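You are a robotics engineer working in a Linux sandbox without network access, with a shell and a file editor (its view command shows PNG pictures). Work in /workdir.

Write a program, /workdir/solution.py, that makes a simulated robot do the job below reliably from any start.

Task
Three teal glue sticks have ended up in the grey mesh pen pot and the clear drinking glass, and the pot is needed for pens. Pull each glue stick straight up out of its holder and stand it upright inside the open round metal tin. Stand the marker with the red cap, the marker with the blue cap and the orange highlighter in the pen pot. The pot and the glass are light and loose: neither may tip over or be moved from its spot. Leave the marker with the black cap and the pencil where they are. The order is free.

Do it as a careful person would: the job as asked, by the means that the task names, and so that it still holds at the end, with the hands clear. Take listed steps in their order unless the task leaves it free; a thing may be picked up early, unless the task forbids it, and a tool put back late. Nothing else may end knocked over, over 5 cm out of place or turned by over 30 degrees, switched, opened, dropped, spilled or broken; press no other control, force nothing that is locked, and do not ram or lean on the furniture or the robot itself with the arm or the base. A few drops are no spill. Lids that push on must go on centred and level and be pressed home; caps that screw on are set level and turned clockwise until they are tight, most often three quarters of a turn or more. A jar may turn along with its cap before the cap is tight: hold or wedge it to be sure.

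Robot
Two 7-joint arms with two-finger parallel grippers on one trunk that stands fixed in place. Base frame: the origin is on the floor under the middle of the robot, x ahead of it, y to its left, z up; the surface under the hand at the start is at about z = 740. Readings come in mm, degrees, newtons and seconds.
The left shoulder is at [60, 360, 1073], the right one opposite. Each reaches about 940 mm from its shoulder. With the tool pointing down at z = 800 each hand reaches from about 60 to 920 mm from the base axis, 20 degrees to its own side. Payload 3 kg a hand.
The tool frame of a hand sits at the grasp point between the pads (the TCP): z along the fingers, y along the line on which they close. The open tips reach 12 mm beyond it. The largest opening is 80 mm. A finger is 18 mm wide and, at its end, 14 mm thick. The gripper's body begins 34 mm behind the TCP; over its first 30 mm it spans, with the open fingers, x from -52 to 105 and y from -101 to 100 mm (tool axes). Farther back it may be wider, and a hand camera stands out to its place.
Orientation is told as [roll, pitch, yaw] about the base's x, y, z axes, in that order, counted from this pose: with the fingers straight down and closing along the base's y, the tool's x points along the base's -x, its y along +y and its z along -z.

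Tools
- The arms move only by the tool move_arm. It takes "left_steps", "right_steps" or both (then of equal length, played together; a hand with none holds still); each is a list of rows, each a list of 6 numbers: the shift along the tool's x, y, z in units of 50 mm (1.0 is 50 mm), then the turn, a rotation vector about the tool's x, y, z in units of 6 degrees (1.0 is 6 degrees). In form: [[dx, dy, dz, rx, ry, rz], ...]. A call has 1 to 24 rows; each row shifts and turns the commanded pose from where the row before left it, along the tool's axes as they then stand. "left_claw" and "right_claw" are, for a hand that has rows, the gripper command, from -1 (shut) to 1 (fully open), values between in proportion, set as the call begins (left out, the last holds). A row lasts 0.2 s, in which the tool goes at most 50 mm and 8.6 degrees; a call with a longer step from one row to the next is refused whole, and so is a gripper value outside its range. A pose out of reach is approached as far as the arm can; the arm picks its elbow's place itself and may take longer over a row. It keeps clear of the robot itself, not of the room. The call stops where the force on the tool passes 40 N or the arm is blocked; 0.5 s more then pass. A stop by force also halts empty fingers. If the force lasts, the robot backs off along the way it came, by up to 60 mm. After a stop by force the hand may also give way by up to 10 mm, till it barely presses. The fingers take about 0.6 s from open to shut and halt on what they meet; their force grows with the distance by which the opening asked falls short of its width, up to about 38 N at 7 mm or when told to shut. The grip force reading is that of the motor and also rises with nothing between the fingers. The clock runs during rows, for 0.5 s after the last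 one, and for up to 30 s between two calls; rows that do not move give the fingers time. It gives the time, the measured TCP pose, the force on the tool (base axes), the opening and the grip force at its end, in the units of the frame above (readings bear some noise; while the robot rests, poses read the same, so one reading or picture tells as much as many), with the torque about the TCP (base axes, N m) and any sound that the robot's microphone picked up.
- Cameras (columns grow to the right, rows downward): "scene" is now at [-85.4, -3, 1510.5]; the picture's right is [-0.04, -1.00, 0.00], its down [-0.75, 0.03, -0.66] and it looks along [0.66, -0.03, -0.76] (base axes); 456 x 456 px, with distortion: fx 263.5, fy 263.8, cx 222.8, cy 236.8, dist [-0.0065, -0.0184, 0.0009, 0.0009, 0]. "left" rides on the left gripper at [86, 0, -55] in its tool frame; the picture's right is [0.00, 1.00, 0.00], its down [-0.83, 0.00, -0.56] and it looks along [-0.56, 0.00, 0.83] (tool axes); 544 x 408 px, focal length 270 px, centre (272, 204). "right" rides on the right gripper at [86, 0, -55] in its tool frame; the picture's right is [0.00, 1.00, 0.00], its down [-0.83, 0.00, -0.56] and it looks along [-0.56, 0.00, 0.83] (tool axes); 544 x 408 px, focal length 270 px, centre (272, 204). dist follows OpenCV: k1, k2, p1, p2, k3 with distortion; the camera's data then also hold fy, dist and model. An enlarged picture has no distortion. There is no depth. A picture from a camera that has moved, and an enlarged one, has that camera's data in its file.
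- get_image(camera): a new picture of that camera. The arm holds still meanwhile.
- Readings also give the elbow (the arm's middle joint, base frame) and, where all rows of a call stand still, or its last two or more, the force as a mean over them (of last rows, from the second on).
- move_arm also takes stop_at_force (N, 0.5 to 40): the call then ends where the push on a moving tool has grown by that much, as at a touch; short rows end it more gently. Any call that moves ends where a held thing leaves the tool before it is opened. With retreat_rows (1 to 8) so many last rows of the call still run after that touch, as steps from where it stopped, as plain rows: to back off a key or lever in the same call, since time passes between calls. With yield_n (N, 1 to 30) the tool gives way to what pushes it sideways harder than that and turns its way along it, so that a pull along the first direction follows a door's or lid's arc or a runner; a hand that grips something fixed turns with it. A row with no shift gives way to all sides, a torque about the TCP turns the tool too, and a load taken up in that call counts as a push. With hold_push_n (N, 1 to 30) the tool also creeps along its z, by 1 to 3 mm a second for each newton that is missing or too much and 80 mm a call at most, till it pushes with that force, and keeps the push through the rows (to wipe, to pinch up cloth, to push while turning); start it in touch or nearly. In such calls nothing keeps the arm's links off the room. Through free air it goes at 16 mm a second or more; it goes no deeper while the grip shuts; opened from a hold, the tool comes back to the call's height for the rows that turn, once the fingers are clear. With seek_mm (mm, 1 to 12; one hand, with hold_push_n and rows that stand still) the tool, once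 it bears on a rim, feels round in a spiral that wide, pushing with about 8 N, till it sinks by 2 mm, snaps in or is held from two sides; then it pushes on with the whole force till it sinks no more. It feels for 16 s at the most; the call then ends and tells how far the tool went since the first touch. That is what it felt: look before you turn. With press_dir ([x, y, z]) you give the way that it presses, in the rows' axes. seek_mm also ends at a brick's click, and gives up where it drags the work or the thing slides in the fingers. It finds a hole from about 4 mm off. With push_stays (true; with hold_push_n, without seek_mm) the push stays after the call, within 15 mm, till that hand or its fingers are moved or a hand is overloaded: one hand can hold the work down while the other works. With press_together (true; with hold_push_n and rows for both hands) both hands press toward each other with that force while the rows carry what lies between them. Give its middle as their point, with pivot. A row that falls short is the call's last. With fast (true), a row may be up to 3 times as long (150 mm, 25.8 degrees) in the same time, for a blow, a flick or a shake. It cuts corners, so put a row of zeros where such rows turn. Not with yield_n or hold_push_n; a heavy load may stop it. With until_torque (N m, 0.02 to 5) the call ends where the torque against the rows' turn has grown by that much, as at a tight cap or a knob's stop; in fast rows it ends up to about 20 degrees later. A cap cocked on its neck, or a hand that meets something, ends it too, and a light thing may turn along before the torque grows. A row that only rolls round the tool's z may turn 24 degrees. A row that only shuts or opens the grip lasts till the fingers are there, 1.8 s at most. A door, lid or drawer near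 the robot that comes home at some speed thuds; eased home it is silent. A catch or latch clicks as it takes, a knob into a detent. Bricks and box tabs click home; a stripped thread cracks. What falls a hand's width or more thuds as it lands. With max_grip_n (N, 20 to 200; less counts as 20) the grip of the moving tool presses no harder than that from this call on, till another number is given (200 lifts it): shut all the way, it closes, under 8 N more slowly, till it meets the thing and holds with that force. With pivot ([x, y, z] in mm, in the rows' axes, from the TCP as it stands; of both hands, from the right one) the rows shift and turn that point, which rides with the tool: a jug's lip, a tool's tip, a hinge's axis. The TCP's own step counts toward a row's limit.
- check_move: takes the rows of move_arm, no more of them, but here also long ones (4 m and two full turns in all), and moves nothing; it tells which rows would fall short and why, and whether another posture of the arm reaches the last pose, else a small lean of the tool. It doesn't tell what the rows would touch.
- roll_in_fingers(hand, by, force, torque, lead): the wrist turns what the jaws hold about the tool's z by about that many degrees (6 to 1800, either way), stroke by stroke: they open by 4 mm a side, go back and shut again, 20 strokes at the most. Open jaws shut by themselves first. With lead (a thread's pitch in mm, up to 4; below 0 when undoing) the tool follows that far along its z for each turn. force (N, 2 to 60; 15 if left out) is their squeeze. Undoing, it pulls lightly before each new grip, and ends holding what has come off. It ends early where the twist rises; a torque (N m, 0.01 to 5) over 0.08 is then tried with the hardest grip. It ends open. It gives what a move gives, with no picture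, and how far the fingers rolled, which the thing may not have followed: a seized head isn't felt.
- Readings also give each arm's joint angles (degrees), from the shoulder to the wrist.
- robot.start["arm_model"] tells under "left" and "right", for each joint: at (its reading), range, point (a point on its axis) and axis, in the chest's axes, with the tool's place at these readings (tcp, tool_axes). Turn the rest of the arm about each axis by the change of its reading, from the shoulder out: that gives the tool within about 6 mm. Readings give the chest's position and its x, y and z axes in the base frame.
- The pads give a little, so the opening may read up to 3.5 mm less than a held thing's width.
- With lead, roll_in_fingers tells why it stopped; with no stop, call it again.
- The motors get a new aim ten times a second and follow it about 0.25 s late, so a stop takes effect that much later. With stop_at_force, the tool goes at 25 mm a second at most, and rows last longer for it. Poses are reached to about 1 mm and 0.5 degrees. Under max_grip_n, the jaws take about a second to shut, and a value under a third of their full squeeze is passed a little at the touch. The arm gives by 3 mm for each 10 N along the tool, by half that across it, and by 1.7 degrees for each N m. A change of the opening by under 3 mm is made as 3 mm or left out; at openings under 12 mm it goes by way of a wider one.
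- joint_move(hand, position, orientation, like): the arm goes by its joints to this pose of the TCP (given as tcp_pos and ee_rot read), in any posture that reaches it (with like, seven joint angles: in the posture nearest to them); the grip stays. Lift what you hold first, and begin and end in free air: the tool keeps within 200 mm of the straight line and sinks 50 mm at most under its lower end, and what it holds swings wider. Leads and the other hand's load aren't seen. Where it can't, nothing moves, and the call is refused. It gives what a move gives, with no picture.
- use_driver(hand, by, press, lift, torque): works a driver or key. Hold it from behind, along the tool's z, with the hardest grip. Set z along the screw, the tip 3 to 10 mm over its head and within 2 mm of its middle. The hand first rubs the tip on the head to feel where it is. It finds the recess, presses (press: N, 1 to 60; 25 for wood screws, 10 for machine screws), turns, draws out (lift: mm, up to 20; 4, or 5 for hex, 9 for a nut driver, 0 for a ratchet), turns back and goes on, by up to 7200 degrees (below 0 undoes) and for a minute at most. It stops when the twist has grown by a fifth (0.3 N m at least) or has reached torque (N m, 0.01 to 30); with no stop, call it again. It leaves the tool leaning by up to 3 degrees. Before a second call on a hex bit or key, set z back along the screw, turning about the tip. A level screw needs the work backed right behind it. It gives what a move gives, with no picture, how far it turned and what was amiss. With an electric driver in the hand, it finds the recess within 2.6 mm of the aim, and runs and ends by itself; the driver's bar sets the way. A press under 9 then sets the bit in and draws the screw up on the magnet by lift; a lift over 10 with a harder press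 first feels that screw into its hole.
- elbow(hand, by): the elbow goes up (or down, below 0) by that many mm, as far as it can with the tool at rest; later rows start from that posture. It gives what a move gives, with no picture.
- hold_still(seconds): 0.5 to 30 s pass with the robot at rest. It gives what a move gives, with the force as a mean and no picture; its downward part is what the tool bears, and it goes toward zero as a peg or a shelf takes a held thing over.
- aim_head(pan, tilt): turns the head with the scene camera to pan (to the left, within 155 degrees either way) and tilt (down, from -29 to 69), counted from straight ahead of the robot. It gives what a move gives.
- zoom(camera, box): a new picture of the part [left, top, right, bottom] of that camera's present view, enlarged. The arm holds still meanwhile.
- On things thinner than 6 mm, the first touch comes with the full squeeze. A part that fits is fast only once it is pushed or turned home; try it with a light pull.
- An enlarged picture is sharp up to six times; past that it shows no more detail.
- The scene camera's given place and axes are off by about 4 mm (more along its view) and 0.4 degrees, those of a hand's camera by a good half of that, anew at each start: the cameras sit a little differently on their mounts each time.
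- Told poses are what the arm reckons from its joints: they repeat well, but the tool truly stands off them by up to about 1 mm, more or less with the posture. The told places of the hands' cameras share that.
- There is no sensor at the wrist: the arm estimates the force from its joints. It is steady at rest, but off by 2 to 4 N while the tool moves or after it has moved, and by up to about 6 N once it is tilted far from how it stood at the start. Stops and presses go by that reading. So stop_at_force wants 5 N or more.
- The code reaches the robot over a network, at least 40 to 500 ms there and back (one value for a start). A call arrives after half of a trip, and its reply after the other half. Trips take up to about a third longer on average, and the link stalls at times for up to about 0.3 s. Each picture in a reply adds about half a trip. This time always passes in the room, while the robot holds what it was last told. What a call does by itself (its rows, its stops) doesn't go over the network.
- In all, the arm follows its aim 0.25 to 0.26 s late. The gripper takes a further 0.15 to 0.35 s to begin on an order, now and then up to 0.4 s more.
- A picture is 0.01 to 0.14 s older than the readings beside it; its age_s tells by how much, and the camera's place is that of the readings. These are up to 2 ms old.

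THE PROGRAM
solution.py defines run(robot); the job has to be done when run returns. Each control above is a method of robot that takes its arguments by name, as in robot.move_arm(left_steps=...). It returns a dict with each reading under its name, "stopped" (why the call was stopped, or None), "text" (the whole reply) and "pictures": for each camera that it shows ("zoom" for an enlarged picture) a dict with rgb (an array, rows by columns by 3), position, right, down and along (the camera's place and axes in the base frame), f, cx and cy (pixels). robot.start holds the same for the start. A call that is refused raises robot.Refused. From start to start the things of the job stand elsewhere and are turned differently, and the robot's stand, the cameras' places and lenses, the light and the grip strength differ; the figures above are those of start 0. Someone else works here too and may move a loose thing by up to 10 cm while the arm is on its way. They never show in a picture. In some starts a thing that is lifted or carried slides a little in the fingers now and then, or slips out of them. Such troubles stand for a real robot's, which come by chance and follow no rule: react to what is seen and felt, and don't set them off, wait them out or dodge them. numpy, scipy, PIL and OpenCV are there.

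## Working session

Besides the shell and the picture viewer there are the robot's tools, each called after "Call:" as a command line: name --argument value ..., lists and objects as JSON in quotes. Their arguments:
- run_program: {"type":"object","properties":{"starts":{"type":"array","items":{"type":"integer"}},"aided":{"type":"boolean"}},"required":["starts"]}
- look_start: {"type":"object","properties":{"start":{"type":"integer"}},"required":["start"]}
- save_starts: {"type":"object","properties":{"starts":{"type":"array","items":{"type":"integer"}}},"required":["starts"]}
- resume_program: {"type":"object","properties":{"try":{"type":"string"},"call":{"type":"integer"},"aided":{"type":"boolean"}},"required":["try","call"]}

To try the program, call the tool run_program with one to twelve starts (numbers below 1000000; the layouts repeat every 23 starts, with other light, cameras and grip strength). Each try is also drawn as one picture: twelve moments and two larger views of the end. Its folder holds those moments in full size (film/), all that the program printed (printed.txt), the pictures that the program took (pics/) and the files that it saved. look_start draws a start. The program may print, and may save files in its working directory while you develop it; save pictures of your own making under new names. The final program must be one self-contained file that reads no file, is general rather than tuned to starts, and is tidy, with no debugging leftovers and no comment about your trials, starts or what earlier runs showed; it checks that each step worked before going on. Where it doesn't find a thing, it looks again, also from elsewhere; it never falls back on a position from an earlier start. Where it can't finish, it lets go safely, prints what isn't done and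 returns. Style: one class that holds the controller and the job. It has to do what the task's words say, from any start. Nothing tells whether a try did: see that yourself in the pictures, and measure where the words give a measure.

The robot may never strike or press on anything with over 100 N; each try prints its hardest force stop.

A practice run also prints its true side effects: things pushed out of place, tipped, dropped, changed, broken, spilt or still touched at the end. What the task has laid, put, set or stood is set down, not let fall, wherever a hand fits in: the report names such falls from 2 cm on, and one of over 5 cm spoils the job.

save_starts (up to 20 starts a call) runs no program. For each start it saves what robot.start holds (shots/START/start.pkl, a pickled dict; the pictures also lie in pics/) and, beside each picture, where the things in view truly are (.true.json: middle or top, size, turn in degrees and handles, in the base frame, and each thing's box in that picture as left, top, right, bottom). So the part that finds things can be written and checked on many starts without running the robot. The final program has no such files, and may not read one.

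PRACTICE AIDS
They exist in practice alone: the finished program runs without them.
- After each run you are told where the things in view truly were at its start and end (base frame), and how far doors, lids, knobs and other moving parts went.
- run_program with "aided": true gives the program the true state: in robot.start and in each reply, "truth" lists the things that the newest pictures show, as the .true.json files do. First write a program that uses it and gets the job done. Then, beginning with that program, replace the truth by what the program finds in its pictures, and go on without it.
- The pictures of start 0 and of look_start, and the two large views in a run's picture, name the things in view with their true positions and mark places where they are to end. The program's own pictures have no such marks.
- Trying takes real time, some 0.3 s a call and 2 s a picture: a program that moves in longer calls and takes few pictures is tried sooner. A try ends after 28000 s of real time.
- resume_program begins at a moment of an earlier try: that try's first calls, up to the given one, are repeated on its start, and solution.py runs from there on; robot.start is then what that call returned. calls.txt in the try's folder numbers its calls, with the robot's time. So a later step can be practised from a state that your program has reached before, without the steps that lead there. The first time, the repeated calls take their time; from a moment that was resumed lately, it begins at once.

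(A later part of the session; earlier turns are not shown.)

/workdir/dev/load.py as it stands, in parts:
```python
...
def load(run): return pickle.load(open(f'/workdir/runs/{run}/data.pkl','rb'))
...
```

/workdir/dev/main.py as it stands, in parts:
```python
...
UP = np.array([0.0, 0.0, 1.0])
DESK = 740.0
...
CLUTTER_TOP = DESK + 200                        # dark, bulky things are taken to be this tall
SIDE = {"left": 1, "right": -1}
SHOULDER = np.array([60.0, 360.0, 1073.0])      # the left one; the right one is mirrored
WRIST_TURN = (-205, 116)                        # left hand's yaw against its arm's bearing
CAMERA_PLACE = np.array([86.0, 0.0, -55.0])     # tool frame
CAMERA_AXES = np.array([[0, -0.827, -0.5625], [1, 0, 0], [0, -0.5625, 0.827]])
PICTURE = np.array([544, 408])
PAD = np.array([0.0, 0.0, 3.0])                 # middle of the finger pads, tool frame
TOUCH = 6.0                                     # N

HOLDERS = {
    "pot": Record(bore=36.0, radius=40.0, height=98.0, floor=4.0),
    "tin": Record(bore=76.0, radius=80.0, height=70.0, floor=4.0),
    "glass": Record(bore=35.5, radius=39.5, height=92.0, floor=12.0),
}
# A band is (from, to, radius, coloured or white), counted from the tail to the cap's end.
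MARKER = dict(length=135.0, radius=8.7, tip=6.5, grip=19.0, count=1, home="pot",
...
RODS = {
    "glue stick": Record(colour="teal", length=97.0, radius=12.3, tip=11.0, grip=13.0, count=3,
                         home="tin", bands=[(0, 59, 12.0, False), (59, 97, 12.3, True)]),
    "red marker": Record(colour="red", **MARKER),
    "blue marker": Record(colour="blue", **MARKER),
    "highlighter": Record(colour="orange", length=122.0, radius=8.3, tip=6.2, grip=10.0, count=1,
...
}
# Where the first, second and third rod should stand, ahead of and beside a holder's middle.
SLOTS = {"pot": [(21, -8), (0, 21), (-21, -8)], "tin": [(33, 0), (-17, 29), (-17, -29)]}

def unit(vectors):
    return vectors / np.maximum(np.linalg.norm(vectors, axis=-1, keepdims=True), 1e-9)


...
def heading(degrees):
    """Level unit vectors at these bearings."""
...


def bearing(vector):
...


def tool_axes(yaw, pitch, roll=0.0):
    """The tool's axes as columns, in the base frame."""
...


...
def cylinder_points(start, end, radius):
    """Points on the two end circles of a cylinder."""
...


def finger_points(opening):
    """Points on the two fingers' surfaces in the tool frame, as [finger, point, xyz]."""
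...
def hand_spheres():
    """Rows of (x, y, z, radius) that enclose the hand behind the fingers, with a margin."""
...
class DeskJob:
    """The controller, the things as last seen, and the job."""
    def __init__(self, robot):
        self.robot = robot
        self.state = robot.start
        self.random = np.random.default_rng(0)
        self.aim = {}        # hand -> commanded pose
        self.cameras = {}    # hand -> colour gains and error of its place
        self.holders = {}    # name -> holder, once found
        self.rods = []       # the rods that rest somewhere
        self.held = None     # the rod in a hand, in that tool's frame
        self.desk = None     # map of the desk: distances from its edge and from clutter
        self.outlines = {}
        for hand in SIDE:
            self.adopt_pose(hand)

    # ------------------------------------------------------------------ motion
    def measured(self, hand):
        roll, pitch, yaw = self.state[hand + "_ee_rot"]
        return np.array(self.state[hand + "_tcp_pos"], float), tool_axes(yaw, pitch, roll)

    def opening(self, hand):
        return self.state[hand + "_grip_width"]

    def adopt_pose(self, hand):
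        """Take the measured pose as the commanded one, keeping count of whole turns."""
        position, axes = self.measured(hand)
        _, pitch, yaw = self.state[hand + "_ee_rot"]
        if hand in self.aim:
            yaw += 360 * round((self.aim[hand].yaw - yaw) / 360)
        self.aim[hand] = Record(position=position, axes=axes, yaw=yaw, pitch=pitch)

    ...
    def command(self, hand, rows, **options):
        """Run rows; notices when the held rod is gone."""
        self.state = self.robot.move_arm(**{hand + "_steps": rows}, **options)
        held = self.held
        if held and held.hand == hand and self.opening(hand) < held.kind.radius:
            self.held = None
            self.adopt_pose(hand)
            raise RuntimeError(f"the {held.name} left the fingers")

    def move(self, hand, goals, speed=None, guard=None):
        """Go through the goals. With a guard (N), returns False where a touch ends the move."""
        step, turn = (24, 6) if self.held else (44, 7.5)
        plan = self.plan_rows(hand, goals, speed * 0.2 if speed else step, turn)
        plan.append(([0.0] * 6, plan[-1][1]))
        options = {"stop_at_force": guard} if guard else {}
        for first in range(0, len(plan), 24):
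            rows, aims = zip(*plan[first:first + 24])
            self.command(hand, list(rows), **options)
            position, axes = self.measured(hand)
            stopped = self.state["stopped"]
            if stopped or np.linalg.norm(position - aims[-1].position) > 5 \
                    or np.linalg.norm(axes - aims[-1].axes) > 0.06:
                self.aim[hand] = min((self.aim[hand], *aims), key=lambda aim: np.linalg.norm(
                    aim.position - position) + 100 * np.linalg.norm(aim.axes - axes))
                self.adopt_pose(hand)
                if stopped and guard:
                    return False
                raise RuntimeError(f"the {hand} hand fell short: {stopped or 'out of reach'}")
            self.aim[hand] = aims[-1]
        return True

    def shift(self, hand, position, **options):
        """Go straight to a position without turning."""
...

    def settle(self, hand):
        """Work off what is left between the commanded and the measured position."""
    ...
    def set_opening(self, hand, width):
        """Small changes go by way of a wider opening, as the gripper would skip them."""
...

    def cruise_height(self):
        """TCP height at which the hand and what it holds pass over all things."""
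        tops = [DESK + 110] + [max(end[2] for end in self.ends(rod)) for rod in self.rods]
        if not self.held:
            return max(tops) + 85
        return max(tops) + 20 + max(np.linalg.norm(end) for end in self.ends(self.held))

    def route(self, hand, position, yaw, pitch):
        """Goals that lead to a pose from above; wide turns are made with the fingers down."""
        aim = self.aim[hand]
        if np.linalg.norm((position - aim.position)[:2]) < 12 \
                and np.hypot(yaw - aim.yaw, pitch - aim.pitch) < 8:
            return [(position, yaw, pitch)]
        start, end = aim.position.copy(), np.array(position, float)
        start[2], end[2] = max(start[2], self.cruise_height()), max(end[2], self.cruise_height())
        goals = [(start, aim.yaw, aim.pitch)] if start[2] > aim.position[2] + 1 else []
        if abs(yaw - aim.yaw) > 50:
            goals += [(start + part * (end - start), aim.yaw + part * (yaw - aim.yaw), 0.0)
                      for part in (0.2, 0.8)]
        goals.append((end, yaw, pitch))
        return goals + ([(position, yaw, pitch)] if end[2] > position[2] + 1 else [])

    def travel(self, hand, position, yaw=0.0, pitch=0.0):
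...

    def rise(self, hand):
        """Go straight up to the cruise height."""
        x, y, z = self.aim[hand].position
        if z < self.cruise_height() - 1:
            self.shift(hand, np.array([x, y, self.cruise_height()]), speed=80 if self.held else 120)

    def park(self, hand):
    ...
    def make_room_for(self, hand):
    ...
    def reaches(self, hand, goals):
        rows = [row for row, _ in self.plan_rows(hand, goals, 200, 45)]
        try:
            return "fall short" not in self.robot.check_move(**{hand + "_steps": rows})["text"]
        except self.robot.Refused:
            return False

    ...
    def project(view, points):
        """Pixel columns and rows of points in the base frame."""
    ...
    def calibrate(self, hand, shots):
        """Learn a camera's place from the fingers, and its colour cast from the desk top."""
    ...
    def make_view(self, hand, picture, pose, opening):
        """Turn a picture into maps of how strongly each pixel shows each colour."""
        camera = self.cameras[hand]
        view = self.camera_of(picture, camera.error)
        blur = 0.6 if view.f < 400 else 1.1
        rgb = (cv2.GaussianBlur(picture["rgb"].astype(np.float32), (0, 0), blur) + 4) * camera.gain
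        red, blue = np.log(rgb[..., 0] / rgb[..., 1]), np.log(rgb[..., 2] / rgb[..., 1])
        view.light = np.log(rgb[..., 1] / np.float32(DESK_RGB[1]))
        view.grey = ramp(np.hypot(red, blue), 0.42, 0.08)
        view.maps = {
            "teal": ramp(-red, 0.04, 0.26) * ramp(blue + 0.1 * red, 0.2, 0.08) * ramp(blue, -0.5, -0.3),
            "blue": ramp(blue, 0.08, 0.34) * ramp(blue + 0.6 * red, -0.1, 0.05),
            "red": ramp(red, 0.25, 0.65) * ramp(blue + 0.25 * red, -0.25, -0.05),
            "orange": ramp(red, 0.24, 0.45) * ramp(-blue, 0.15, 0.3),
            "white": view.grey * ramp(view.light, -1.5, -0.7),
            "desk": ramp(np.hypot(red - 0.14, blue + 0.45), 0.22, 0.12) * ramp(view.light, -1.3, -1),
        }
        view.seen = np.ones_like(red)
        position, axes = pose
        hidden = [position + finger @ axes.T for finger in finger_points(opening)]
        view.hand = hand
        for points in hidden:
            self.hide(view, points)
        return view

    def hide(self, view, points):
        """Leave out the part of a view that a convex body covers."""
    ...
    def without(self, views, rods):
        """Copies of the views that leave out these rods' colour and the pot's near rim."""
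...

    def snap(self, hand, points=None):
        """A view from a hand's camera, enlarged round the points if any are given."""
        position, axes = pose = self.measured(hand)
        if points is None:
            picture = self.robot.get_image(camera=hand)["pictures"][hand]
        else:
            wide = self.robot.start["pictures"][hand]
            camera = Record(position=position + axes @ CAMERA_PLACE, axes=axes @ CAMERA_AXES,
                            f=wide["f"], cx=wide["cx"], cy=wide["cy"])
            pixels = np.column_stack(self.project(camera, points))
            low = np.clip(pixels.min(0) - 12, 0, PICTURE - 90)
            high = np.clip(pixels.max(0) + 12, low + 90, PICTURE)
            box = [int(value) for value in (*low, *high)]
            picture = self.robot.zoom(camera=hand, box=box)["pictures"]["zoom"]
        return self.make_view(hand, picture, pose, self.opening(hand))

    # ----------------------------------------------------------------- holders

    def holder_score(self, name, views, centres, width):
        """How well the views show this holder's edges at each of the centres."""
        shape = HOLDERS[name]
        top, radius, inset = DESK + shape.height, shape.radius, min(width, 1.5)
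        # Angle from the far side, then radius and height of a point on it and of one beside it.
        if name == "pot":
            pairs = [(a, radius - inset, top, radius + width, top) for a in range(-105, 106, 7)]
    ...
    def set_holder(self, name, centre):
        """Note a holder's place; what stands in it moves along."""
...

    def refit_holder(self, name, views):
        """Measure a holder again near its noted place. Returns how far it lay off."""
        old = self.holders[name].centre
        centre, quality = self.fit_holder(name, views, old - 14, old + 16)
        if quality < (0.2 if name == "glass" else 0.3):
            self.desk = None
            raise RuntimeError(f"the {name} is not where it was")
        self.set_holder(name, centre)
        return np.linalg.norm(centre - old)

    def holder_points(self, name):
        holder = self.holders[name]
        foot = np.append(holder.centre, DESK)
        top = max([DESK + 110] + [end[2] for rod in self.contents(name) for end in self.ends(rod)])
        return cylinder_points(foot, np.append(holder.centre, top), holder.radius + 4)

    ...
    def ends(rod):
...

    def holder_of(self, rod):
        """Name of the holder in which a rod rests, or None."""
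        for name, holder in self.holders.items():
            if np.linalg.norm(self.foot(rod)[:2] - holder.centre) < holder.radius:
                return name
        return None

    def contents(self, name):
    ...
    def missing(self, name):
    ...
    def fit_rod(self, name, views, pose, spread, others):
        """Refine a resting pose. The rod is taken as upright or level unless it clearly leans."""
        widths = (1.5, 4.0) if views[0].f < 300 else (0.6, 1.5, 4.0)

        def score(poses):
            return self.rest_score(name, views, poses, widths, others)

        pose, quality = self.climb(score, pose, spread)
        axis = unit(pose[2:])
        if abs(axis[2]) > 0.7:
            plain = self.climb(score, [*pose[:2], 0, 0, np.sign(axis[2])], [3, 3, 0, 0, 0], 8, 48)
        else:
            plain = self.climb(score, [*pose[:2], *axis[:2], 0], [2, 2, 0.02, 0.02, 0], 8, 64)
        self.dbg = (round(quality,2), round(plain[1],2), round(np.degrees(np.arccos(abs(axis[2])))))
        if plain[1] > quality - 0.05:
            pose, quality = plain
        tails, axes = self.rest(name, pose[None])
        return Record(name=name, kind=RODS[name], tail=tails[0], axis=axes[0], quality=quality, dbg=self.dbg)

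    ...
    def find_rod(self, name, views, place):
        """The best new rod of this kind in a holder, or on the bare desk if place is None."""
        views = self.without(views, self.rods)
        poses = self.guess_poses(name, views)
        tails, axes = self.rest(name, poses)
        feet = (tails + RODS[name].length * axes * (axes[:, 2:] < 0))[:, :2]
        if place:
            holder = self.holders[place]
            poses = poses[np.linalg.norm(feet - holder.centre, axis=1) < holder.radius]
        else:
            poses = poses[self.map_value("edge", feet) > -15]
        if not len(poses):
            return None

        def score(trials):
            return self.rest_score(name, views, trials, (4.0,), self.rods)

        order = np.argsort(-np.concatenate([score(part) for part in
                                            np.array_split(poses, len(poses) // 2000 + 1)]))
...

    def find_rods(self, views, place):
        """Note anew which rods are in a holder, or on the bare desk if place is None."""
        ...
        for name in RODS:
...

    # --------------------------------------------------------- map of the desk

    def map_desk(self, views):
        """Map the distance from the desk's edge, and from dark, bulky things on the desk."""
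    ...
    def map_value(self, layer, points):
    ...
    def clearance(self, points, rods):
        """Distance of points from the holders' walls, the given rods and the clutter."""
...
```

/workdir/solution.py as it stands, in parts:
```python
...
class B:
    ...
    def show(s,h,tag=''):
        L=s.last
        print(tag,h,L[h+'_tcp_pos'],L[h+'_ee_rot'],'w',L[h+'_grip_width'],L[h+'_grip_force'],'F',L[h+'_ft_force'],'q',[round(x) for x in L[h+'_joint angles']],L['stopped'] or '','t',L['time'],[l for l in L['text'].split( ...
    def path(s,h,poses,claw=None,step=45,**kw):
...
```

View /tmp/m.png

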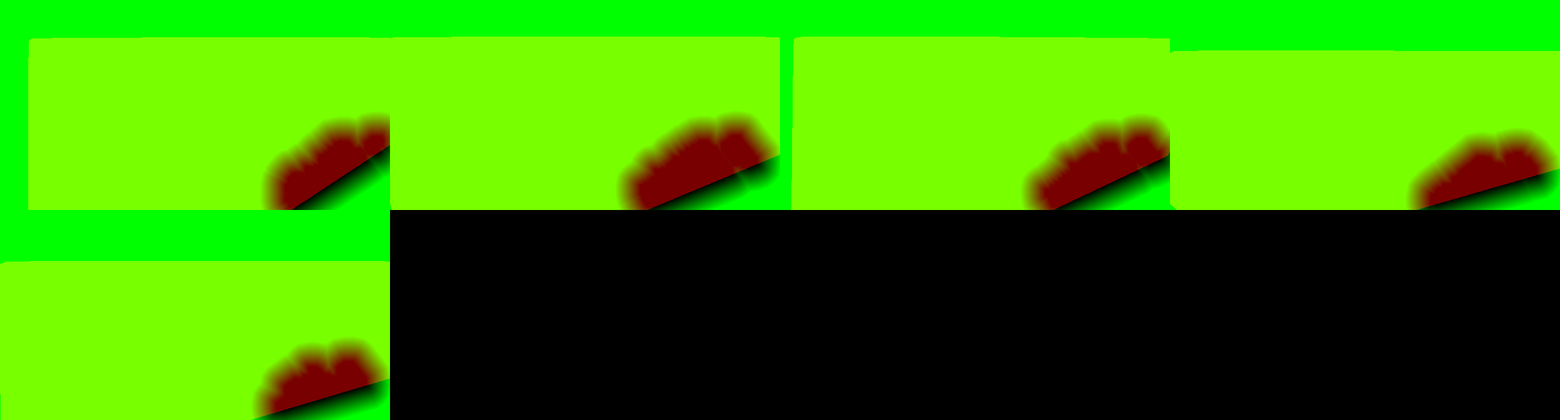

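```bash
cd /workdir; python3 - <<'E'
import json,glob,numpy as np
for s in range(23):
    T=[]
    for f in glob.glob(f'shots/{s}/**/*.true.json',recursive=True):
        j=json.load(open(f)); T+= j if isinstance(j,list) else j.get('things',[])
    g=lambda n:[t for t in T if t['name']==n][0]['centre'][:2]
    p,t,gl=map(np.array,(g('pen pot'),g('cable tin'),g('tumbler')))
    R=np.array([60,-360]);L=np.array([60,360])
    pens={(round(x['centre'][0]),round(x['centre'][1]),round(x['yaw'])) for x in T if x['name'] in('marker pen','highlighter') and x['centre'][0]<p[0]+110}
    print(s,p,t,'R->far stick %.0f'%np.linalg.norm(p+[11,0]-R),'L->stick %.0f tin %.0f'%(np.linalg.norm(p+[11,0]-L),np.linalg.norm(t-L)),sorted(pens))
E
python3 - <<'E'
import pickle,numpy as np
st=pickle.load(open('/workdir/shots/0/start.pkl','rb'))
m=st['arm_model']['right']
print(m if len(str(m))<2500 else m.keys())
E
```

```text
0 [740. -50.] [ 670. -223.] R->far stick 757 L->stick 803 tin 844 [(599, 368, 81), (652, 79, -124), (710, 292, 7)]
1 [690.  50.] [ 662. -120.] R->far stick 761 L->stick 712 tin 770 [(559, 76, -131), (608, 226, 88), (649, 388, 39)]
2 [740. -50.] [ 666. -239.] R->far stick 757 L->stick 803 tin 852 [(672, 314, -47), (682, 66, 82), (779, 71, -73)]
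3 [640.   0.] [ 600. -194.] R->far stick 692 L->stick 692 tin 774 [(516, -18, 122), (619, 134, -159), (662, 370, -37)]
4 [690.   0.] [ 626. -144.] R->far stick 735 L->stick 735 tin 758 [(537, 286, 120), (575, -5, 145), (658, 230, 119)]
5 [740. -50.] [ 664. -194.] R->far stick 757 L->stick 803 tin 820 [(598, -21, -123), (612, 170, -99), (663, 367, -90)]
6 [690.   0.] [ 614. -205.] R->far stick 735 L->stick 735 tin 791 [(557, 13, 68), (674, 394, 35), (728, 275, 118)]
7 [740.   0.] [ 650. -193.] R->far stick 779 L->stick 779 tin 809 [(627, 265, -120), (652, 53, 72), (733, 233, -69)]
8 [640.  50.] [ 569. -108.] R->far stick 719 L->stick 667 tin 691 [(506, 184, 170), (510, 33, -10), (583, 441, -53)]
9 [690. -50.] [ 662. -224.] R->far stick 712 L->stick 761 tin 839 [(561, 100, -48), (618, 251, -51), (701, 165, -96)]
10 [690.   0.] [ 646. -215.] R->far stick 735 L->stick 735 tin 821 [(576, -91, 1), (608, 266, -118), (734, 429, 113)]
11 [640.  50.] [ 553. -110.] R->far stick 719 L->stick 667 tin 681 [(576, 243, -151), (647, 449, -49), (702, 295, -90)]
12 [690.  50.] [ 590. -125.] R->far stick 761 L->stick 712 tin 718 [(538, 314, -77), (567, 135, -78), (694, 189, 151)]
13 [690.  50.] [ 669. -105.] R->far stick 761 L->stick 712 tin 766 [(551, 90, -100), (659, 194, 31), (679, 349, 14)]
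14 [690.   0.] [ 665. -189.] R->far stick 735 L->stick 735 tin 817 [(550, 82, -70), (661, 170, 64), (695, 385, 104)]
15 [690.   0.] [ 612. -178.] R->far stick 735 L->stick 735 tin 771 [(564, 347, 96), (621, 17, 96), (629, 377, 113)]
16 [690.   0.] [ 608. -199.] R->far stick 735 L->stick 735 tin 783 [(521, -27, -89), (611, 110, 29), (649, 400, -178)]
17 [690. -50.] [ 612. -236.] R->far stick 712 L->stick 761 tin 812 [(534, 363, 93), (653, 97, -134), (705, 348, 63)]
18 [690.  50.] [ 640. -130.] R->far stick 761 L->stick 712 tin 759 [(531, -169, -89), (647, 287, -41), (679, 416, -20)]
19 [640.   0.] [ 545. -186.] R->far stick 692 L->stick 692 tin 730 [(502, 99, -99), (598, 365, 169), (701, 280, -93)]
20 [690.  50.] [ 587. -129.] R->far stick 761 L->stick 712 tin 719 [(558, 218, 100), (582, 335, -179), (698, 327, -67)]
{'at': [5.91, -10.4, 5.47, 119.97, 1.09, 70.31, 10.95], 'range': [[-164.0, 164.0], [-99.0, 99.0], [-164.0, 164.0], [6.0, 174.0], [-164.0, 164.0], [-33.0, 179.0], [-209.0, 119.0]], 'point': [[60.0, -360.0, 0.0], [60.0, -360.0, 0.0], [3.2, -365.9, 310.8], [82.8, -349.7, 325.6], [464.8, -274.3, 274.4], [464.8, -274.3, 274.4], [551.3, -257.5, 167.5]], 'axis': [[0.0, 0.0, 1.0], [-0.103, 0.9947, 0.0], [-0.1796, -0.0186, 0.9836], [-0.1958, 0.9805, -0.0172], [0.9248, 0.1788, -0.3357], [-0.1896, 0.9819, 0.0007], [0.0011, 0.0009, -1.0]], 'slides': [False, False, False, False, False, False, False], 'tcp': [551.4, -257.4, 67.5], 'tool_axes': [[-1.0, 0.0003, -0.0011], [0.0003, 1.0, 0.0009], [0.0011, 0.0009, -1.0]]}Traceback (most recent call last):
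  File "<stdin>", line 7, in <module>
  File "<stdin>", line 6, in <lambda>
IndexError: list index out of range
```

```bash
cd /workdir; df -h . | tail -1; du -sh runs; ls runs/009_start1 runs/009_start1/pics | head -50; head -c 600 runs/009_start1/calls.txt; python3 - <<'E'
import pickle
D=pickle.load(open('/workdir/runs/009_start1/data.pkl','rb'))
print(D[4]['truth'][:6])
E
```

```text
/dev/vda        252G  1.7G   80G   3% /
237M	runs
runs/009_start1:
calls.txt
data.pkl
film
film.png
pics
printed.txt
solution.py

runs/009_start1/pics:
000_left.json
000_left.png
000_right.json
000_right.png
000_scene.json
000_scene.png
002_left.json
002_left.png
004_right.json
004_right.png
007_right.json
007_right.png
009_left.json
009_left.png
012_zoom.json
012_zoom.png
014_zoom.json
014_zoom.png
016_zoom.json
016_zoom.png
019_zoom.json
019_zoom.png
023_zoom.json
023_zoom.png
025_zoom.json
025_zoom.png
027_zoom.json
027_zoom.png
030_zoom.json
030_zoom.png
032_zoom.json
032_zoom.png
034_zoom.json
034_zoom.png
036_zoom.json
036_zoom.png
039_zoom.json
039_zoom.png
041_zoom.json
041_zoom.png
1 1.0 s move_arm
2 1.3 s get_image
3 2.7 s move_arm
4 2.9 s get_image
5 5.5 s move_arm
6 5.7 s get_image
7 8.3 s move_arm
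8 8.5 s get_image
9 10.9 s move_arm
10 11.1 s zoom
11 13.5 s move_arm
12 13.7 s zoom
13 15.3 s move_arm
14 15.5 s zoom
15 17.3 s move_arm
16 17.5 s zoom
17 20.1 s move_arm
18 22.9 s move_arm
19 23.0 s zoom
20 24.4 s move_arm
21 24.6 s zoom
22 26.0 s move_arm
23 26.2 s zoom
24 29.1 s move_arm
25 29.3 s zoom
26 30.7 s move_arm
27 30.9 s zoom
28 32.3 s move_arm
29 32.5 s zoom
30 33.9 s move_arm
31 34.1 s zoom
32 36.5 s move_arm
33 36.7 s zoom
34 37.9 s move_arm
35 38.1 s zoom
[{'name': 'glue stick', 'centre': [675.0, 50.0, 792.0], 'size': [25.0, 24.0, 97.0], 'yaw': -90.0, 'tilt': 0, 'foot_top_z': [744.0, 841.0]}, {'name': 'tin', 'top': [662.0, -120.0, 744.0], 'size': [115.0, 115.0], 'yaw': 8.0}, {'name': 'glue stick', 'centre': [705.0, 50.0, 792.0], 'size': [25.0, 24.0, 97.0], 'yaw': -90.0, 'tilt': 0, 'foot_top_z': [744.0, 841.0]}, {'name': 'glue stick', 'centre': [680.0, -300.0, 800.0], 'size': [25.0, 24.0, 97.0], 'yaw': -90.0, 'tilt': 0, 'foot_top_z': [752.0, 849.0]}, {'name': 'marker pen', 'centre': [559.0, 76.0, 749.0], 'size': [135.0, 20.0, 18.0], 'yaw': -131.0, 'tilt': 0, 'foot_top_z': [740.0, 758.0]}, {'name': 'pen pot', 'centre': [690.0, 50.0, 789.0], 'size': [80.0, 80.0, 98.0], 'yaw': -90.0, 'tilt': 0, 'foot_top_z': [740.0, 838.0]}]
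```

```bash
cd /workdir/dev; python3 - <<'E'
s=open('main.py').read()

s=s.replace('''CAMERA_PLACE = np''','''WRIST = 207.0                                   # from the TCP back to the wrist
REACH = 780.0                                   # from the shoulder to the wrist
CAMERA_PLACE = np''')
s=s.replace('''TOUCH = 6.0                                     # N
''','''TOUCH = 6.0                                     # N
SETBACKS = 12                                   # so often the job is taken up again
# The hands' places for the wide views: x, outer y, inner y, z. One set is used after another.
VANTAGES = [(500, 330, 110, 1080), (580, 400, 130, 1090), (440, 300, 90, 1050)]
''')
a=s.index('HOLDERS = {'); b=s.index('# A band is')
s=s[:a]+'''# Rods are stood on a ring round the middle. A holder counts as seen from a score of "sure" on.
HOLDERS = {
    "tin": Record(bore=76.0, radius=80.0, height=70.0, floor=4.0, ring=33.0, sure=0.35),
    "pot": Record(bore=36.0, radius=40.0, height=98.0, floor=4.0, ring=21.5, sure=0.3),
    "glass": Record(bore=35.5, radius=39.5, height=92.0, floor=12.0, ring=0.0, sure=0.15),
}
'''+s[b:]
a=s.index('# Where the first, second'); b=s.index('\n\ndef unit')
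s=s[:a]+s[b:]

a=s.index('    def cruise_height'); b=s.index('    def route')
s=s[:a]+'''    def cruise_height(self, hand, goal):
        """TCP height at which the hand and what it holds pass over all things to a goal."""
        tops = [DESK + (140 if any(map(self.missing, RODS)) else 110)]
        tops += [end[2] for rod in self.rods for end in self.ends(rod)]
        way = np.linspace(self.aim[hand].position, goal, 8)
        if self.desk and self.map_value("clutter", way).min() < 130:
            tops.append(CLUTTER_TOP)
        if self.holds(hand):
            return max(tops) + 20 + max(np.linalg.norm(end) for end in self.ends(self.held))
        return max(tops) + 85

'''+s[b:]
s=s.replace('''        start[2], end[2] = max(start[2], self.cruise_height()), max(end[2], self.cruise_height())
''','''        height = self.cruise_height(hand, end)
        start[2], end[2] = max(start[2], height), max(end[2], height)
''')
s=s.replace('''        x, y, z = self.aim[hand].position
        if z < self.cruise_height() - 1:
            self.shift(hand, np.array([x, y, self.cruise_height()]), speed=80 if self.held else 120)
''','''        position = self.aim[hand].position
        lift = self.cruise_height(hand, position) - position[2]
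        if lift > 1:
            self.shift(hand, position + lift * UP, speed=80)

    def lower(self, hand, position, beyond=0.0):
        """Feel down to a position, or by so much beyond it. Returns the height left at a touch."""
        self.settle(hand)
        if self.shift(hand, position + 5 * UP, speed=100, guard=TOUCH):
            self.settle(hand)
            self.shift(hand, position - beyond * UP, speed=6, guard=TOUCH)
        return self.measured(hand)[0][2] - position[2]
''')
s=s.replace('''    def adopt_pose(self''','''    def holds(self, hand):
        return self.held is not None and self.held.hand == hand

    def adopt_pose(self''')
s=s.replace("if held and held.hand == hand and self.opening(hand) < held.kind.radius:","if self.holds(hand) and self.opening(hand) < held.kind.radius:")
s=s.replace("(24, 6) if self.held else","(24, 6) if self.holds(hand) else")
s=s.replace('''        view.hand = hand
''','')
s=s.replace('''        position, axes = pose
        hidden = [position + finger @ axes.T for finger in finger_points(opening)]
        for points in hidden:
            self.hide(view, points)
''','''        position, axes = pose
        for finger in finger_points(opening):
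            self.hide(view, position + finger @ axes.T)
''')
a=s.index('    def snap(self'); b=s.index('    # ----------------------------------------------------------------- holders')
s=s[:a]+'''    def shoot(self, hand, points=None):
        """A picture from a hand's camera, enlarged round the points if any are given."""
        if points is None:
            return self.robot.get_image(camera=hand)["pictures"][hand]
        position, axes = self.measured(hand)
        wide = self.robot.start["pictures"][hand]
        camera = Record(position=position + axes @ CAMERA_PLACE, axes=axes @ CAMERA_AXES,
                        f=wide["f"], cx=wide["cx"], cy=wide["cy"])
        pixels = np.column_stack(self.project(camera, points))
        low = np.clip(pixels.min(0) - 12, 0, PICTURE - 90)
        high = np.clip(pixels.max(0) + 12, low + 90, PICTURE)
        box = [int(value) for value in (*low, *high)]
        return self.robot.zoom(camera=hand, box=box)["pictures"]["zoom"]

    def snap(self, hand, points=None):
        """A view of the room from a hand's camera, leaving out what the hand holds."""
        view = self.make_view(hand, self.shoot(hand, points), self.measured(hand), self.opening(hand))
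        if self.holds(hand):
            self.hide(view, cylinder_points(*self.ends(self.carried()), self.held.kind.radius + 3))
        return view

'''+s[b:]
a=s.index('    def refit_holder'); b=s.index('    def holder_points')
s=s[:a]+'''    def refit_holder(self, name, views):
        """Measure a holder again near its noted place. Returns how far it lay off."""
        old = self.holders[name].centre
        centre, quality = self.fit_holder(name, views, old - 14, old + 16)
        if quality < HOLDERS[name].sure + 0.1:
            raise RuntimeError(f"the {name} is not where it was")
        self.set_holder(name, centre)
        return np.linalg.norm(centre - old)

'''+s[b:]
s=s.replace('''    def holder_of(self''','''    def carried(self):
        """The held rod in the base frame."""
        held = self.held
        position, axes = self.measured(held.hand)
        return Record(name=held.name, kind=held.kind, tail=position + axes @ held.tail,
                      axis=axes @ held.axis)

    def holder_of(self''')
s=s.replace('''        self.dbg = (round(quality,2), round(plain[1],2), round(np.degrees(np.arccos(abs(axis[2])))))
''','').replace(", dbg=self.dbg)",")")
s=s.replace('''        if place:
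            holder = self.holders[place]
            poses = poses[np.linalg.norm(feet - holder.centre, axis=1) < holder.radius]
        else:
            poses = poses[self.map_value("edge", feet) > -15]
''','''        inside = {holder.name: np.linalg.norm(feet - holder.centre, axis=1) < holder.radius
                  for holder in self.holders.values()}
        inside[None] = ~np.any(list(inside.values()), 0) & (self.map_value("edge", feet) > -15) \\
            & (feet[:, 0] < SHOULDER[0] + REACH + 80)
        poses = poses[inside[place]]
''')
a=s.index('    def find_rods'); b=s.index('    # --------------------------------------------------------- map')
s=s[:a]+'''    def find_rods(self, views, place, sure):
        """Note the missing rods that show in a holder, or on the bare desk if place is None."""
        for name in RODS:
            while self.missing(name):
                rod = self.find_rod(name, views, place)
                if rod is None or rod.quality < sure:
                    break
                self.rods.append(rod)

    def refit_rod(self, rod, views):
        """Measure a resting rod again near its noted place."""
        others = [other for other in self.rods if other is not rod]
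        cap = rod.tail + np.mean(rod.kind.bands[-1][:2]) * rod.axis
        fit = self.fit_rod(rod.name, self.without(views, others), [*cap[:2], *rod.axis],
                           [3, 3, 0.04, 0.04, 0.02], others)
        if fit.quality < (0.28 if self.holder_of(rod) else 0.45):
            raise RuntimeError(f"the {rod.name} is not where it was")
        rod.tail, rod.axis = fit.tail, fit.axis

    def refit_held(self):
        """Look at the held rod. Returns whether it sits otherwise in the fingers than noted."""
        held = self.held
        position, axes = pose = self.measured(held.hand)
        picture = self.shoot(held.hand, cylinder_points(*self.ends(self.carried()), 35))
        view = self.make_view(held.hand, picture, pose, self.opening(held.hand))

        def shifted(slips):
            """Tails and axes after a turn about the pads and a slide along and across the rod."""
            turns = Rotation.from_euler("y", slips[:, :1], degrees=True)
            along = turns.apply(held.axis)
            return PAD + turns.apply(held.tail - PAD) + slips[:, 1:2] * along \\
                + slips[:, 2:] * np.cross(along, [0, 1, 0]), along

        def score(slips):
            tails, along = shifted(slips)
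            fit = self.rod_score(held.name, [view], position + tails @ axes.T, along @ axes.T,
                                 (0.5, 1.5, 4.0))
            return fit - np.abs(slips) @ [0.001, 0.001, 0.01]

        grid = np.array(list(product(np.arange(-60.0, 61, 4), np.arange(-24.0, 25, 4), [0.0])))
        slip, quality = self.climb(score, grid[np.argmax(score(grid))], [2, 2, 1])
        if quality < max(0.3, score(np.zeros((1, 3)))[0] + 0.08):
            return False
        held.tail, held.axis = (values[0] for values in shifted(slip[None]))
        return True

'''+s[b:]
s+='''
    # ----------------------------------------------------------- looking round

    def survey(self, vantage):
        """Wide views of the desk from both hands. The first ones also calibrate the cameras."""
        x, outer, inner, z = vantage
        stops = [("left", outer), ("right", -inner), ("right", -outer), ("left", inner)]
        views, shots = [], []
        for hand, y in stops:
            self.travel(hand, [x, y, z])
            if self.cameras:
                views.append(self.snap(hand))
            else:
                shots.append((hand, self.shoot(hand), self.measured(hand), self.opening(hand)))
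        for hand in SIDE if shots else ():
            start = (self.robot.start["pictures"][hand], self.start_poses[hand])
            self.calibrate(hand, [start] + [shot[1:3] for shot in shots if shot[0] == hand])
        return views + [self.make_view(*shot) for shot in shots]

    def look(self, hand, name, side):
        """An enlarged view into a holder, from its left (side 1) or its right (-1)."""
        holder, shoulder = self.holders[name], SHOULDER * [1, SIDE[hand], 1]
        position = np.array([*holder.centre, 0.0])
        position[2] = self.cruise_height(hand, position)
        height = position[2] - CAMERA_PLACE[2] - DESK - holder.height
        position[:2] += CAMERA_PLACE[0] - holder.radius / 2 - 0.45 * height, side * (holder.radius / 2 + 45)
        arm = position + WRIST * UP - shoulder
        position[:2] -= unit(arm[:2]) * max(np.linalg.norm(arm) - REACH + 15, 0) * 1.1
        self.travel(hand, position)
        return self.snap(hand, self.holder_points(name))

    def near_side(self, hand, name):
        return 1 if self.aim[hand].position[1] > self.holders[name].centre[1] else -1

    def inspect(self, hand, name):
        """Look into a holder from two sides, and note its place and what is in it."""
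        self.make_room_for(hand)
        side = self.near_side(hand, name)
        views = [self.look(hand, name, side), self.look(hand, name, -side)]
        self.refit_holder(name, views)
        self.rods = [rod for rod in self.rods if self.holder_of(rod) != name]
        self.find_rods(views, name, 0.28)
        self.holders[name].views = views

    def nearer_hand(self, point):
        return "left" if point[1] > 70 else "right"

    def take_stock(self, vantage):
        """Find all things anew."""
        for hand in SIDE:
            self.rise(hand)
        self.make_room_for("right")
        views = self.survey(vantage)
        self.map_desk(views)
        self.rods, self.holders = [], {}
        for name, shape in HOLDERS.items():
            centre, quality = self.fit_holder(name, views, (420, -540), (880, 420))
            if quality < shape.sure:
                raise RuntimeError(f"the {name} is not to be seen")
            self.set_holder(name, centre)
        self.find_rods(views, None, 0.55)
        for name in ("glass", "tin", "pot"):
            self.inspect(self.nearer_hand(self.holders[name].centre), name)
        self.find_rods(views, None, 0.42)

    # ---------------------------------------------------------------- planning

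    def hand_gap(self, hand, options, rods):
        """For each option, the least distance of the fingers and the hand from other things."""
        positions = np.array([option.position for option in options])
        axes = Rotation.from_euler("yz", [(option.pitch, option.yaw) for option in options],
                                   degrees=True).as_matrix() * [-1, 1, -1]
        fingers = {width: finger_points(width).reshape(-1, 3)
                   for width in {option.opening for option in options}}
        fingers = np.array([fingers[option.opening] for option in options])
        spheres = hand_spheres()
        wrists = positions - WRIST * axes[..., 2]
        arms = SHOULDER * [1, SIDE[hand], 1] - wrists
        joints = wrists + 88 * unit(arms - (arms * axes[..., 2]).sum(1, keepdims=True) * axes[..., 2])
        tips = positions[:, None] + fingers @ axes.transpose(0, 2, 1)
        body = np.concatenate([positions[:, None] + spheres[:, :3] @ axes.transpose(0, 2, 1),
                               joints[:, None]], 1)
        radii = np.append(spheres[:, 3], 65)
        gaps = [(np.minimum(self.clearance(body, rods), body[..., 2] - DESK) - radii).min(1)]
        gaps += [self.clearance(tips + lift * UP, rods).min(1) for lift in (0, 12, 28)]
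        return np.min(gaps, 0)

    def strain(self, hand, position, yaw, pitch):
        """The yaw as the wrist best takes it, and a cost of that pose; None if out of reach."""
        arm = position - WRIST * heading(yaw) * np.sin(np.radians(-pitch)) \\
            + WRIST * UP * np.cos(np.radians(pitch)) - SHOULDER * [1, SIDE[hand], 1]
        low, high = WRIST_TURN
        turn = (SIDE[hand] * (yaw - bearing(arm)) - low) % 360 + low
        length = np.linalg.norm(arm)
        if turn > high or length > REACH + 10:
            return None
        cost = 0.004 * abs(turn) + 0.001 * length + 0.02 * max(length - REACH + 60, 0)
        return Record(yaw=bearing(arm) + SIDE[hand] * turn, cost=cost)

    def best(self, options, hands, rods, enough, above):
        """The reachable option that keeps clearest of other things at the least cost."""
        rated = []
        for hand in hands:
            own = []
            for option in options:
                strain = self.strain(hand, option.position, option.yaw, option.pitch)
                if strain:
                    own.append(Record(**{**vars(option), "hand": hand, "yaw": strain.yaw,
                                         "cost": option.cost + strain.cost}))
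            for first in range(0, len(own), 400):
                part = own[first:first + 400]
                for option, gap in zip(part, self.hand_gap(hand, part, rods)):
                    option.gap = min(gap, option.gap)
                    option.merit = min(option.gap, enough) - option.cost
            rated += own
        rated = sorted((option for option in rated if option.gap > -1.5), key=lambda option: -option.merit)
        for _ in range(12):
            if not rated:
                break
            choice = rated[0]
            self.make_room_for(choice.hand)
            goals = self.route(choice.hand, choice.position + above * UP, choice.yaw, choice.pitch)
            if self.reaches(choice.hand, goals + [(choice.position, choice.yaw, choice.pitch)]):
                return choice
            rated = [option for option in rated if option.hand != choice.hand
                     or np.hypot(option.yaw - choice.yaw, option.pitch - choice.pitch) > 8]
        return None

    def top_grasps(self, rod):
        """Ways to take a standing or leaning rod by its upper end."""
        foot, top = sorted(self.ends(rod), key=lambda end: end[2])
        up, radius = unit(top - foot), rod.kind.radius
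        lean = np.degrees(np.arccos(min(up[2], 1)))
        if lean < 3:
            turns = [(yaw, pitch) for yaw in range(0, 360, 15) for pitch in (0, -12)]
        else:
            turns = [(bearing(up) + 90 - 90 * way, way * lean * part)
                     for way in (1, -1) for part in (0, 0.5, 1)]
        for (yaw, pitch), depth, offset, gap in product(turns, (7, 14), (-5, -2.5, 0, 2.5, 5), (2.2, 5)):
            yield Record(position=top - depth * up + offset * heading(yaw), yaw=yaw, pitch=pitch,
                         opening=2 * (radius + gap), gap=gap,
                         cost=0.12 * abs(offset) + 0.05 * abs(pitch) + 0.08 * (14 - depth))

    def side_grasps(self, rod):
        """Ways to take a lying rod: near an end, so that it can be stood up, or else anywhere."""
        kind, (tail, cap) = rod.kind, self.ends(rod)
        for end, way in ((tail, -1), (cap, 1)):
            outward = way * rod.axis
            for inset, pitch, gap in product((kind.grip, 35, 55), (30, 22, 0), (3, 6, 12)):
                position = end - inset * outward
                angle = np.radians(pitch)
                position[2] = max(position[2] - 2, DESK + 12 * np.cos(angle) + 9 * np.sin(angle) + 1)
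                direct = inset == kind.grip and pitch > 0 and (way > 0 or kind.home == "pot")
                yield Record(position=position, yaw=bearing(outward), pitch=pitch, gap=gap,
                             opening=2 * (kind.radius + gap), cost=0.1 * (30 - pitch) if direct else 12)

    def plan_grasp(self, rod, hands):
        options = list(self.top_grasps(rod) if abs(rod.axis[2]) > 0.5 else self.side_grasps(rod))
        return self.best(options, hands, [other for other in self.rods if other is not rod], 10, HOVER)

    def plan_release(self, place):
        """Where to stand the held rod in a holder, or to put it on the desk if place is None."""
        held, kind = self.held, self.held.kind
        top, foot = sorted(self.ends(held), key=np.linalg.norm)
        down = unit(foot - top)
        pitch, point, rest = -np.degrees(np.arctan2(down[0], down[2])), foot, 0.0
        line = np.linspace(0, kind.length, 15)[:, None] * UP
        if place:
            if not -80 < pitch < 45 or (place == "tin" and down @ held.axis > 0):
                return None
            holder = self.holders[place]
            spots = [np.append(holder.centre, DESK + holder.floor) + part * holder.ring * heading(angle)
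                     for part, step in ((1, 15), (0.5, 45)) for angle in range(0, 360, step)]
            costs = [0.04 * (holder.centre[0] - spot[0]) for spot in spots]
            yaws, enough = range(-120, 121, 10), min(holder.bore - holder.ring - kind.radius, 14)
        else:
            if abs(pitch) > 40:
                pitch, point, rest = pitch - 90 * np.sign(pitch), (foot + top) / 2, kind.radius
            spots = [np.array([x, y, DESK + rest]) for x, y in product(range(520, 721, 40), range(-440, 441, 40))
                     if self.map_value("edge", np.array([x, y])) > 90]
            costs = [0.03 * abs(spot[1] - self.holders[kind.home].centre[1]) for spot in spots]
            yaws, enough = (0, 180), 70
        options = []
        for yaw in yaws:
            axes = tool_axes(yaw, pitch)
            points = np.array(spots)[:, None] + (np.linspace(top, foot, 15) - point) @ axes.T
            gaps = self.clearance(points, self.rods).min(1) - kind.radius
            options += [Record(position=spot - axes @ point, yaw=yaw, pitch=pitch, gap=gap, cost=cost,
                               opening=2 * kind.radius + 7, place=place)
                        for spot, cost, gap in zip(spots, costs, gaps) if gap > -1.5]
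        return self.best(options, [held.hand], self.rods, enough, 100)

    # ----------------------------------------------------------------- the job

    def fetch(self, rod):
        """Take a rod, after a last look from just above it, and pull it straight up."""
        place = self.holder_of(rod)
        grasp = self.plan_grasp(rod, SIDE)
        for _ in range(3):
            if grasp is None:
                raise RuntimeError(f"no hand can get at the {rod.name}")
            hand, planned = grasp.hand, grasp
            self.travel(hand, grasp.position + HOVER * UP, grasp.yaw, grasp.pitch)
            if place:
                views = [self.snap(hand, self.holder_points(place))]
                if self.refit_holder(place, views) > 4:
                    raise RuntimeError(f"the {place} has been moved")
            else:
                views = [self.snap(hand, cylinder_points(*self.ends(rod), 35))]
            self.refit_rod(rod, views)
            grasp = self.plan_grasp(rod, [hand])
            if grasp and np.linalg.norm(grasp.position - planned.position) < 12 \\
                    and abs(grasp.yaw - planned.yaw) < 20:
                break
        else:
            raise RuntimeError(f"the {rod.name} shows differently at each look")
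        self.set_opening(hand, grasp.opening)
        self.move(hand, [(grasp.position + height * UP, grasp.yaw, grasp.pitch) for height in (HOVER, 32)])
        if self.lower(hand, grasp.position) > 3:
            raise RuntimeError(f"the fingers met something on their way to the {rod.name}")
        self.set_opening(hand, 0)
        if not -4 < self.opening(hand) - 2 * rod.kind.radius < 2:
            self.set_opening(hand, grasp.opening)
            raise RuntimeError(f"the fingers did not close on the {rod.name}")
        position, axes = self.measured(hand)
        self.rods = [other for other in self.rods if other is not rod]
        self.held = Record(name=rod.name, kind=rod.kind, hand=hand, axis=unit(rod.axis @ axes * [1, 0, 1]),
                           tail=(rod.tail - position) @ axes * [1, 0, 1])
        self.rise(hand)

    def put_down(self, place):
        """Set the held rod down in a holder, or on the desk to be taken again in a better way."""
        hand, name = self.held.hand, self.held.name
        for _ in range(3):
            spot = (place and self.plan_release(place)) or self.plan_release(None)
            if spot is None:
                raise RuntimeError(f"there is no room to put the {name} down")
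            above = spot.position.copy()
            above[2] = self.cruise_height(hand, above)
            self.travel(hand, above, spot.yaw, spot.pitch)
            if not self.refit_held():
                break
        else:
            raise RuntimeError(f"the {name} keeps shifting in the fingers")
        if self.lower(hand, spot.position, beyond=6) > 7:
            raise RuntimeError(f"the {name} met something on its way down")
        rod, self.held = self.carried(), None
        self.rods.append(rod)
        self.set_opening(hand, spot.opening)
        self.rise(hand)
        return spot.place

    def deliver(self):
        """Bring the held rod to its holder, and see that it stands there."""
        hand, name, home = self.held.hand, self.held.name, self.held.kind.home
        self.make_room_for(hand)
        if self.refit_holder(home, [self.look(hand, home, self.near_side(hand, home))]) > 6:
            raise RuntimeError(f"the {home} has been moved")
        count = len(self.contents(home))
        if self.put_down(home) is None:
            raise RuntimeError(f"the {name} was put on the desk for a better grip")
        self.inspect(self.nearer_hand(self.holders[home].centre) if home == "tin" else hand, home)
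        if len(self.contents(home)) <= count:
            raise RuntimeError(f"the {name} does not show in the {home}")

    def is_home(self, rod):
        standing = rod.axis[2] > 0.99 if rod.kind.home == "tin" else abs(rod.axis[2]) > 0.5
        return standing and self.holder_of(rod) == rod.kind.home

    def next_rod(self):
        """Glue sticks come first, those in the pot before the others; then the pens."""
        waiting = [rod for rod in self.rods if not self.is_home(rod)]
        return min(waiting, default=None, key=lambda rod: (
            self.failures.count(rod.name) // 3, rod.kind.home == "pot", self.holder_of(rod) != "pot",
            rod.tail[0]))

    def work(self):
        """Move rods until none of those noted is left to move. Returns how many were moved."""
        moved = 0
        while self.held or self.next_rod():
            if not self.held:
                rod = self.next_rod()
                self.failures.append(rod.name)
                self.fetch(rod)
                self.failures.pop()
            self.deliver()
            moved += 1
        return moved

    def not_done(self):
        return [f"{name} not seen" for name in RODS for _ in range(self.missing(name))] \\
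            + [f"{rod.name} not standing in the {rod.kind.home}" for rod in self.rods if not self.is_home(rod)]

    def withdraw(self):
        """Put down what is still held, and take the hands out of the way."""
        if self.held:
            hand = self.held.hand
            try:
                self.rise(hand)
                self.put_down(None)
            except (RuntimeError, self.robot.Refused):
                if self.held:
                    self.lower(hand, self.aim[hand].position * [1, 1, 0] + DESK * UP)
                    self.rods.append(self.carried())
                    self.held = None
                    self.set_opening(hand, 40)
        for hand in SIDE:
            self.rise(hand)
            self.park(hand)

    def run(self):
        """Work until a fresh look at the whole desk shows that nothing is left to do."""
        for attempt in range(SETBACKS):
            try:
                self.take_stock(VANTAGES[attempt % len(VANTAGES)])
                if not self.work() and not self.not_done():
                    break
            except (RuntimeError, self.robot.Refused) as trouble:
                print(f"Looking again: {trouble}.")
        try:
            self.withdraw()
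        except (RuntimeError, self.robot.Refused) as trouble:
            print(f"Could not withdraw: {trouble}.")
        left = self.not_done()
        print("Not done: " + "; ".join(left) + "." if left else "Done.")


def run(robot):
    DeskJob(robot).run()
'''
s=s.replace('''SETBACKS =''','''HOVER = 55.0                                    # height over a grasp for the last look
SETBACKS =''')
s=s.replace('''        self.outlines = {}
''','''        self.outlines = {}
        self.failures = []   # the names of rods, once for each failed try at taking one
        self.start_poses = {hand: self.measured(hand) for hand in SIDE}
''')
s=s.replace("        self.holders[name].views = views\n","")
s=s.replace("        line = np.linspace(0, kind.length, 15)[:, None] * UP\n","")
open('main.py','w').write(s)
E
cat > harness.py <<'E'


# ---- development harness
import pickle, traceback, time as _time
_NM={'glue stick':'glue stick','highlighter':'highlighter','red marker':'marker pen','blue marker':'marker pen'}
_HN={'pot':'pen pot','tin':'cable tin','glass':'tumbler'}
def _r(x,n=1): return np.round(np.asarray(x,float),n).tolist()
class Proxy:
    def __init__(s,robot): s._r=robot; s.start=robot.start; s.Refused=robot.Refused; s.truth=robot.start.get('truth') or []; s.n=0; s.log=[]
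    def __getattr__(s,k):
        f=getattr(s._r,k)
        def g(**kw):
            s.n+=1; r=f(**kw)
            if k in('get_image','zoom'): s.truth=r.get('truth') or []
            if k=='check_move' and 'fall short' in r['text']: print('      check:',r['text'][:230].replace('\n',' '))
            if k=='move_arm':
                heard=[l for l in r['text'].split('\n') if 'heard' in l]
                h='left' if 'left_steps' in kw else 'right'
                s.log.append((s.n,r['time'],h,r[h+'_tcp_pos'],r[h+'_ee_rot'],r[h+'_grip_width'],r[h+'_ft_force'],[round(q) for q in r[h+'_joint angles']],r['stopped']))
                if heard or r['stopped']: print('      #%d t%.0f'%(s.n,r['time']),h,r[h+'_tcp_pos'],'F',r[h+'_ft_force'],(r['stopped'] or '')[:60],heard or '')
            return r
        return g
class Dbg(DeskJob):
    def __init__(s,robot):
        super().__init__(Proxy(robot)); s.shots=[]; s.tag='start'
    def say(s,*a): print('#%d t%.0f'%(s.robot.n,s.state['time']),*a)
    def shoot(s,hand,points=None):
        p=super().shoot(hand,points)
        import copy
        s.shots.append(dict(n=s.robot.n,tag=s.tag,hand=hand,pic=p,pose=s.measured(hand),w=s.opening(hand),truth=s.robot.truth,held=copy.deepcopy(s.held),rods=copy.deepcopy(s.rods),holders=copy.deepcopy(s.holders)))
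        return p
    def err(s,rod):
        mid=rod.tail+rod.kind.length/2*rod.axis
        T=[t for t in s.robot.truth if t['name']==_NM[rod.name] and 'centre' in t]
        o=f"{rod.name[:4]}{_r(mid,0)} el{np.degrees(np.arcsin(np.clip(rod.axis[2],-1,1))):.0f} az{bearing(rod.axis):.0f}"
        if hasattr(rod,'quality'): o+=f" q{rod.quality:.2f}"
        if T:
            t=min(T,key=lambda t:np.linalg.norm(mid-t['centre']))
            if np.linalg.norm(mid-t['centre'])<40: o+=f" e{_r(mid-t['centre'])} t{t['tilt']}/{t['yaw']:.0f}"
        return o
    def refit_holder(s,name,views):
        old=s.holders[name].centre
        d=super().refit_holder(name,views)
        T=[t for t in s.robot.truth if t['name']==_HN[name]]
        print('    ',name,_r(s.holders[name].centre),'q%.2f'%s.hq,'d%.1f'%d,'e',_r(s.holders[name].centre-T[0]['centre'][:2]) if T else '')
        return d
    def fit_holder(s,name,views,low,high):
        c,q=super().fit_holder(name,views,low,high); s.hq=q
        if q<.42: print('     weak',name,_r(c) if c is not None else c,'%.2f'%q)
        return c,q
    def find_rod(s,name,views,place):
        r=super().find_rod(name,views,place)
        if r is not None and r.quality>(.15 if place else .35): print('       ?',place,s.err(r))
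        return r
    def fit_rod(s,*a):
        r=super().fit_rod(*a); s.rq=r.quality; return r
    def refit_rod(s,rod,views):
        try: super().refit_rod(rod,views)
        finally: rod.quality=s.rq; print('     refit',s.err(rod))
    def rod_score(s,*a):
        r=super().rod_score(*a); s.last=r; return r
    def climb(s,*a,**k):
        r=super().climb(*a,**k); s.lastclimb=r; return r
    def refit_held(s):
        s.tag='held'; before=s.err(s.carried()); r=super().refit_held()
        print('     held',before,'fit',_r(s.lastclimb[0]),'q%.2f'%s.lastclimb[1],'q0 %.2f'%s.last[0],'-> '+s.err(s.carried()) if r else ''); return r
    def survey(s,v): s.tag='survey'; s.say('SURVEY'); return super().survey(v)
    def inspect(s,hand,name): s.tag='inspect '+name; s.say('inspect',hand,name); super().inspect(hand,name)
    def fetch(s,rod): s.tag='fetch'; s.say('FETCH',s.err(rod)); super().fetch(rod)
    def deliver(s): s.tag='deliver'; s.say('DELIVER w',s.opening(s.held.hand)); super().deliver()
    def best(s,*a):
        t=_time.process_time(); c=super().best(*a)
        print('     plan',(c.hand,_r(c.position),'yaw %.0f pitch %.0f open %.1f gap %.1f cost %.1f'%(c.yaw,c.pitch,c.opening,c.gap,c.cost)) if c else None,'%.1fs'%(_time.process_time()-t)); return c
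    def lower(s,hand,position,beyond=0.0):
        r=super().lower(hand,position,beyond); s.say('   lowered off',_r(s.measured(hand)[0]-position),'q',[round(q) for q in s.state[hand+'_joint angles']]); return r
def run(robot):
    j=Dbg(robot)
    try: j.run()
    except BaseException: traceback.print_exc(file=__import__('sys').stdout)
    j.say('END')
    pickle.dump(dict(shots=j.shots,cameras=j.cameras,desk=j.desk,log=j.robot.log,start={k:v for k,v in robot.start.items()}),open('data.pkl','wb'))
E
cat > build.sh <<'E'
#!/bin/sh
cd /workdir
if [ "$1" = final ]; then cp dev/main.py solution.py; else cat dev/main.py dev/harness.py > solution.py; fi
python3 -m pyflakes solution.py 2>/dev/null; python3 -c "import ast;ast.parse(open('solution.py').read())"; wc -l solution.py
E
chmod +x build.sh; ./build.sh
```

```text
1162 solution.py
```

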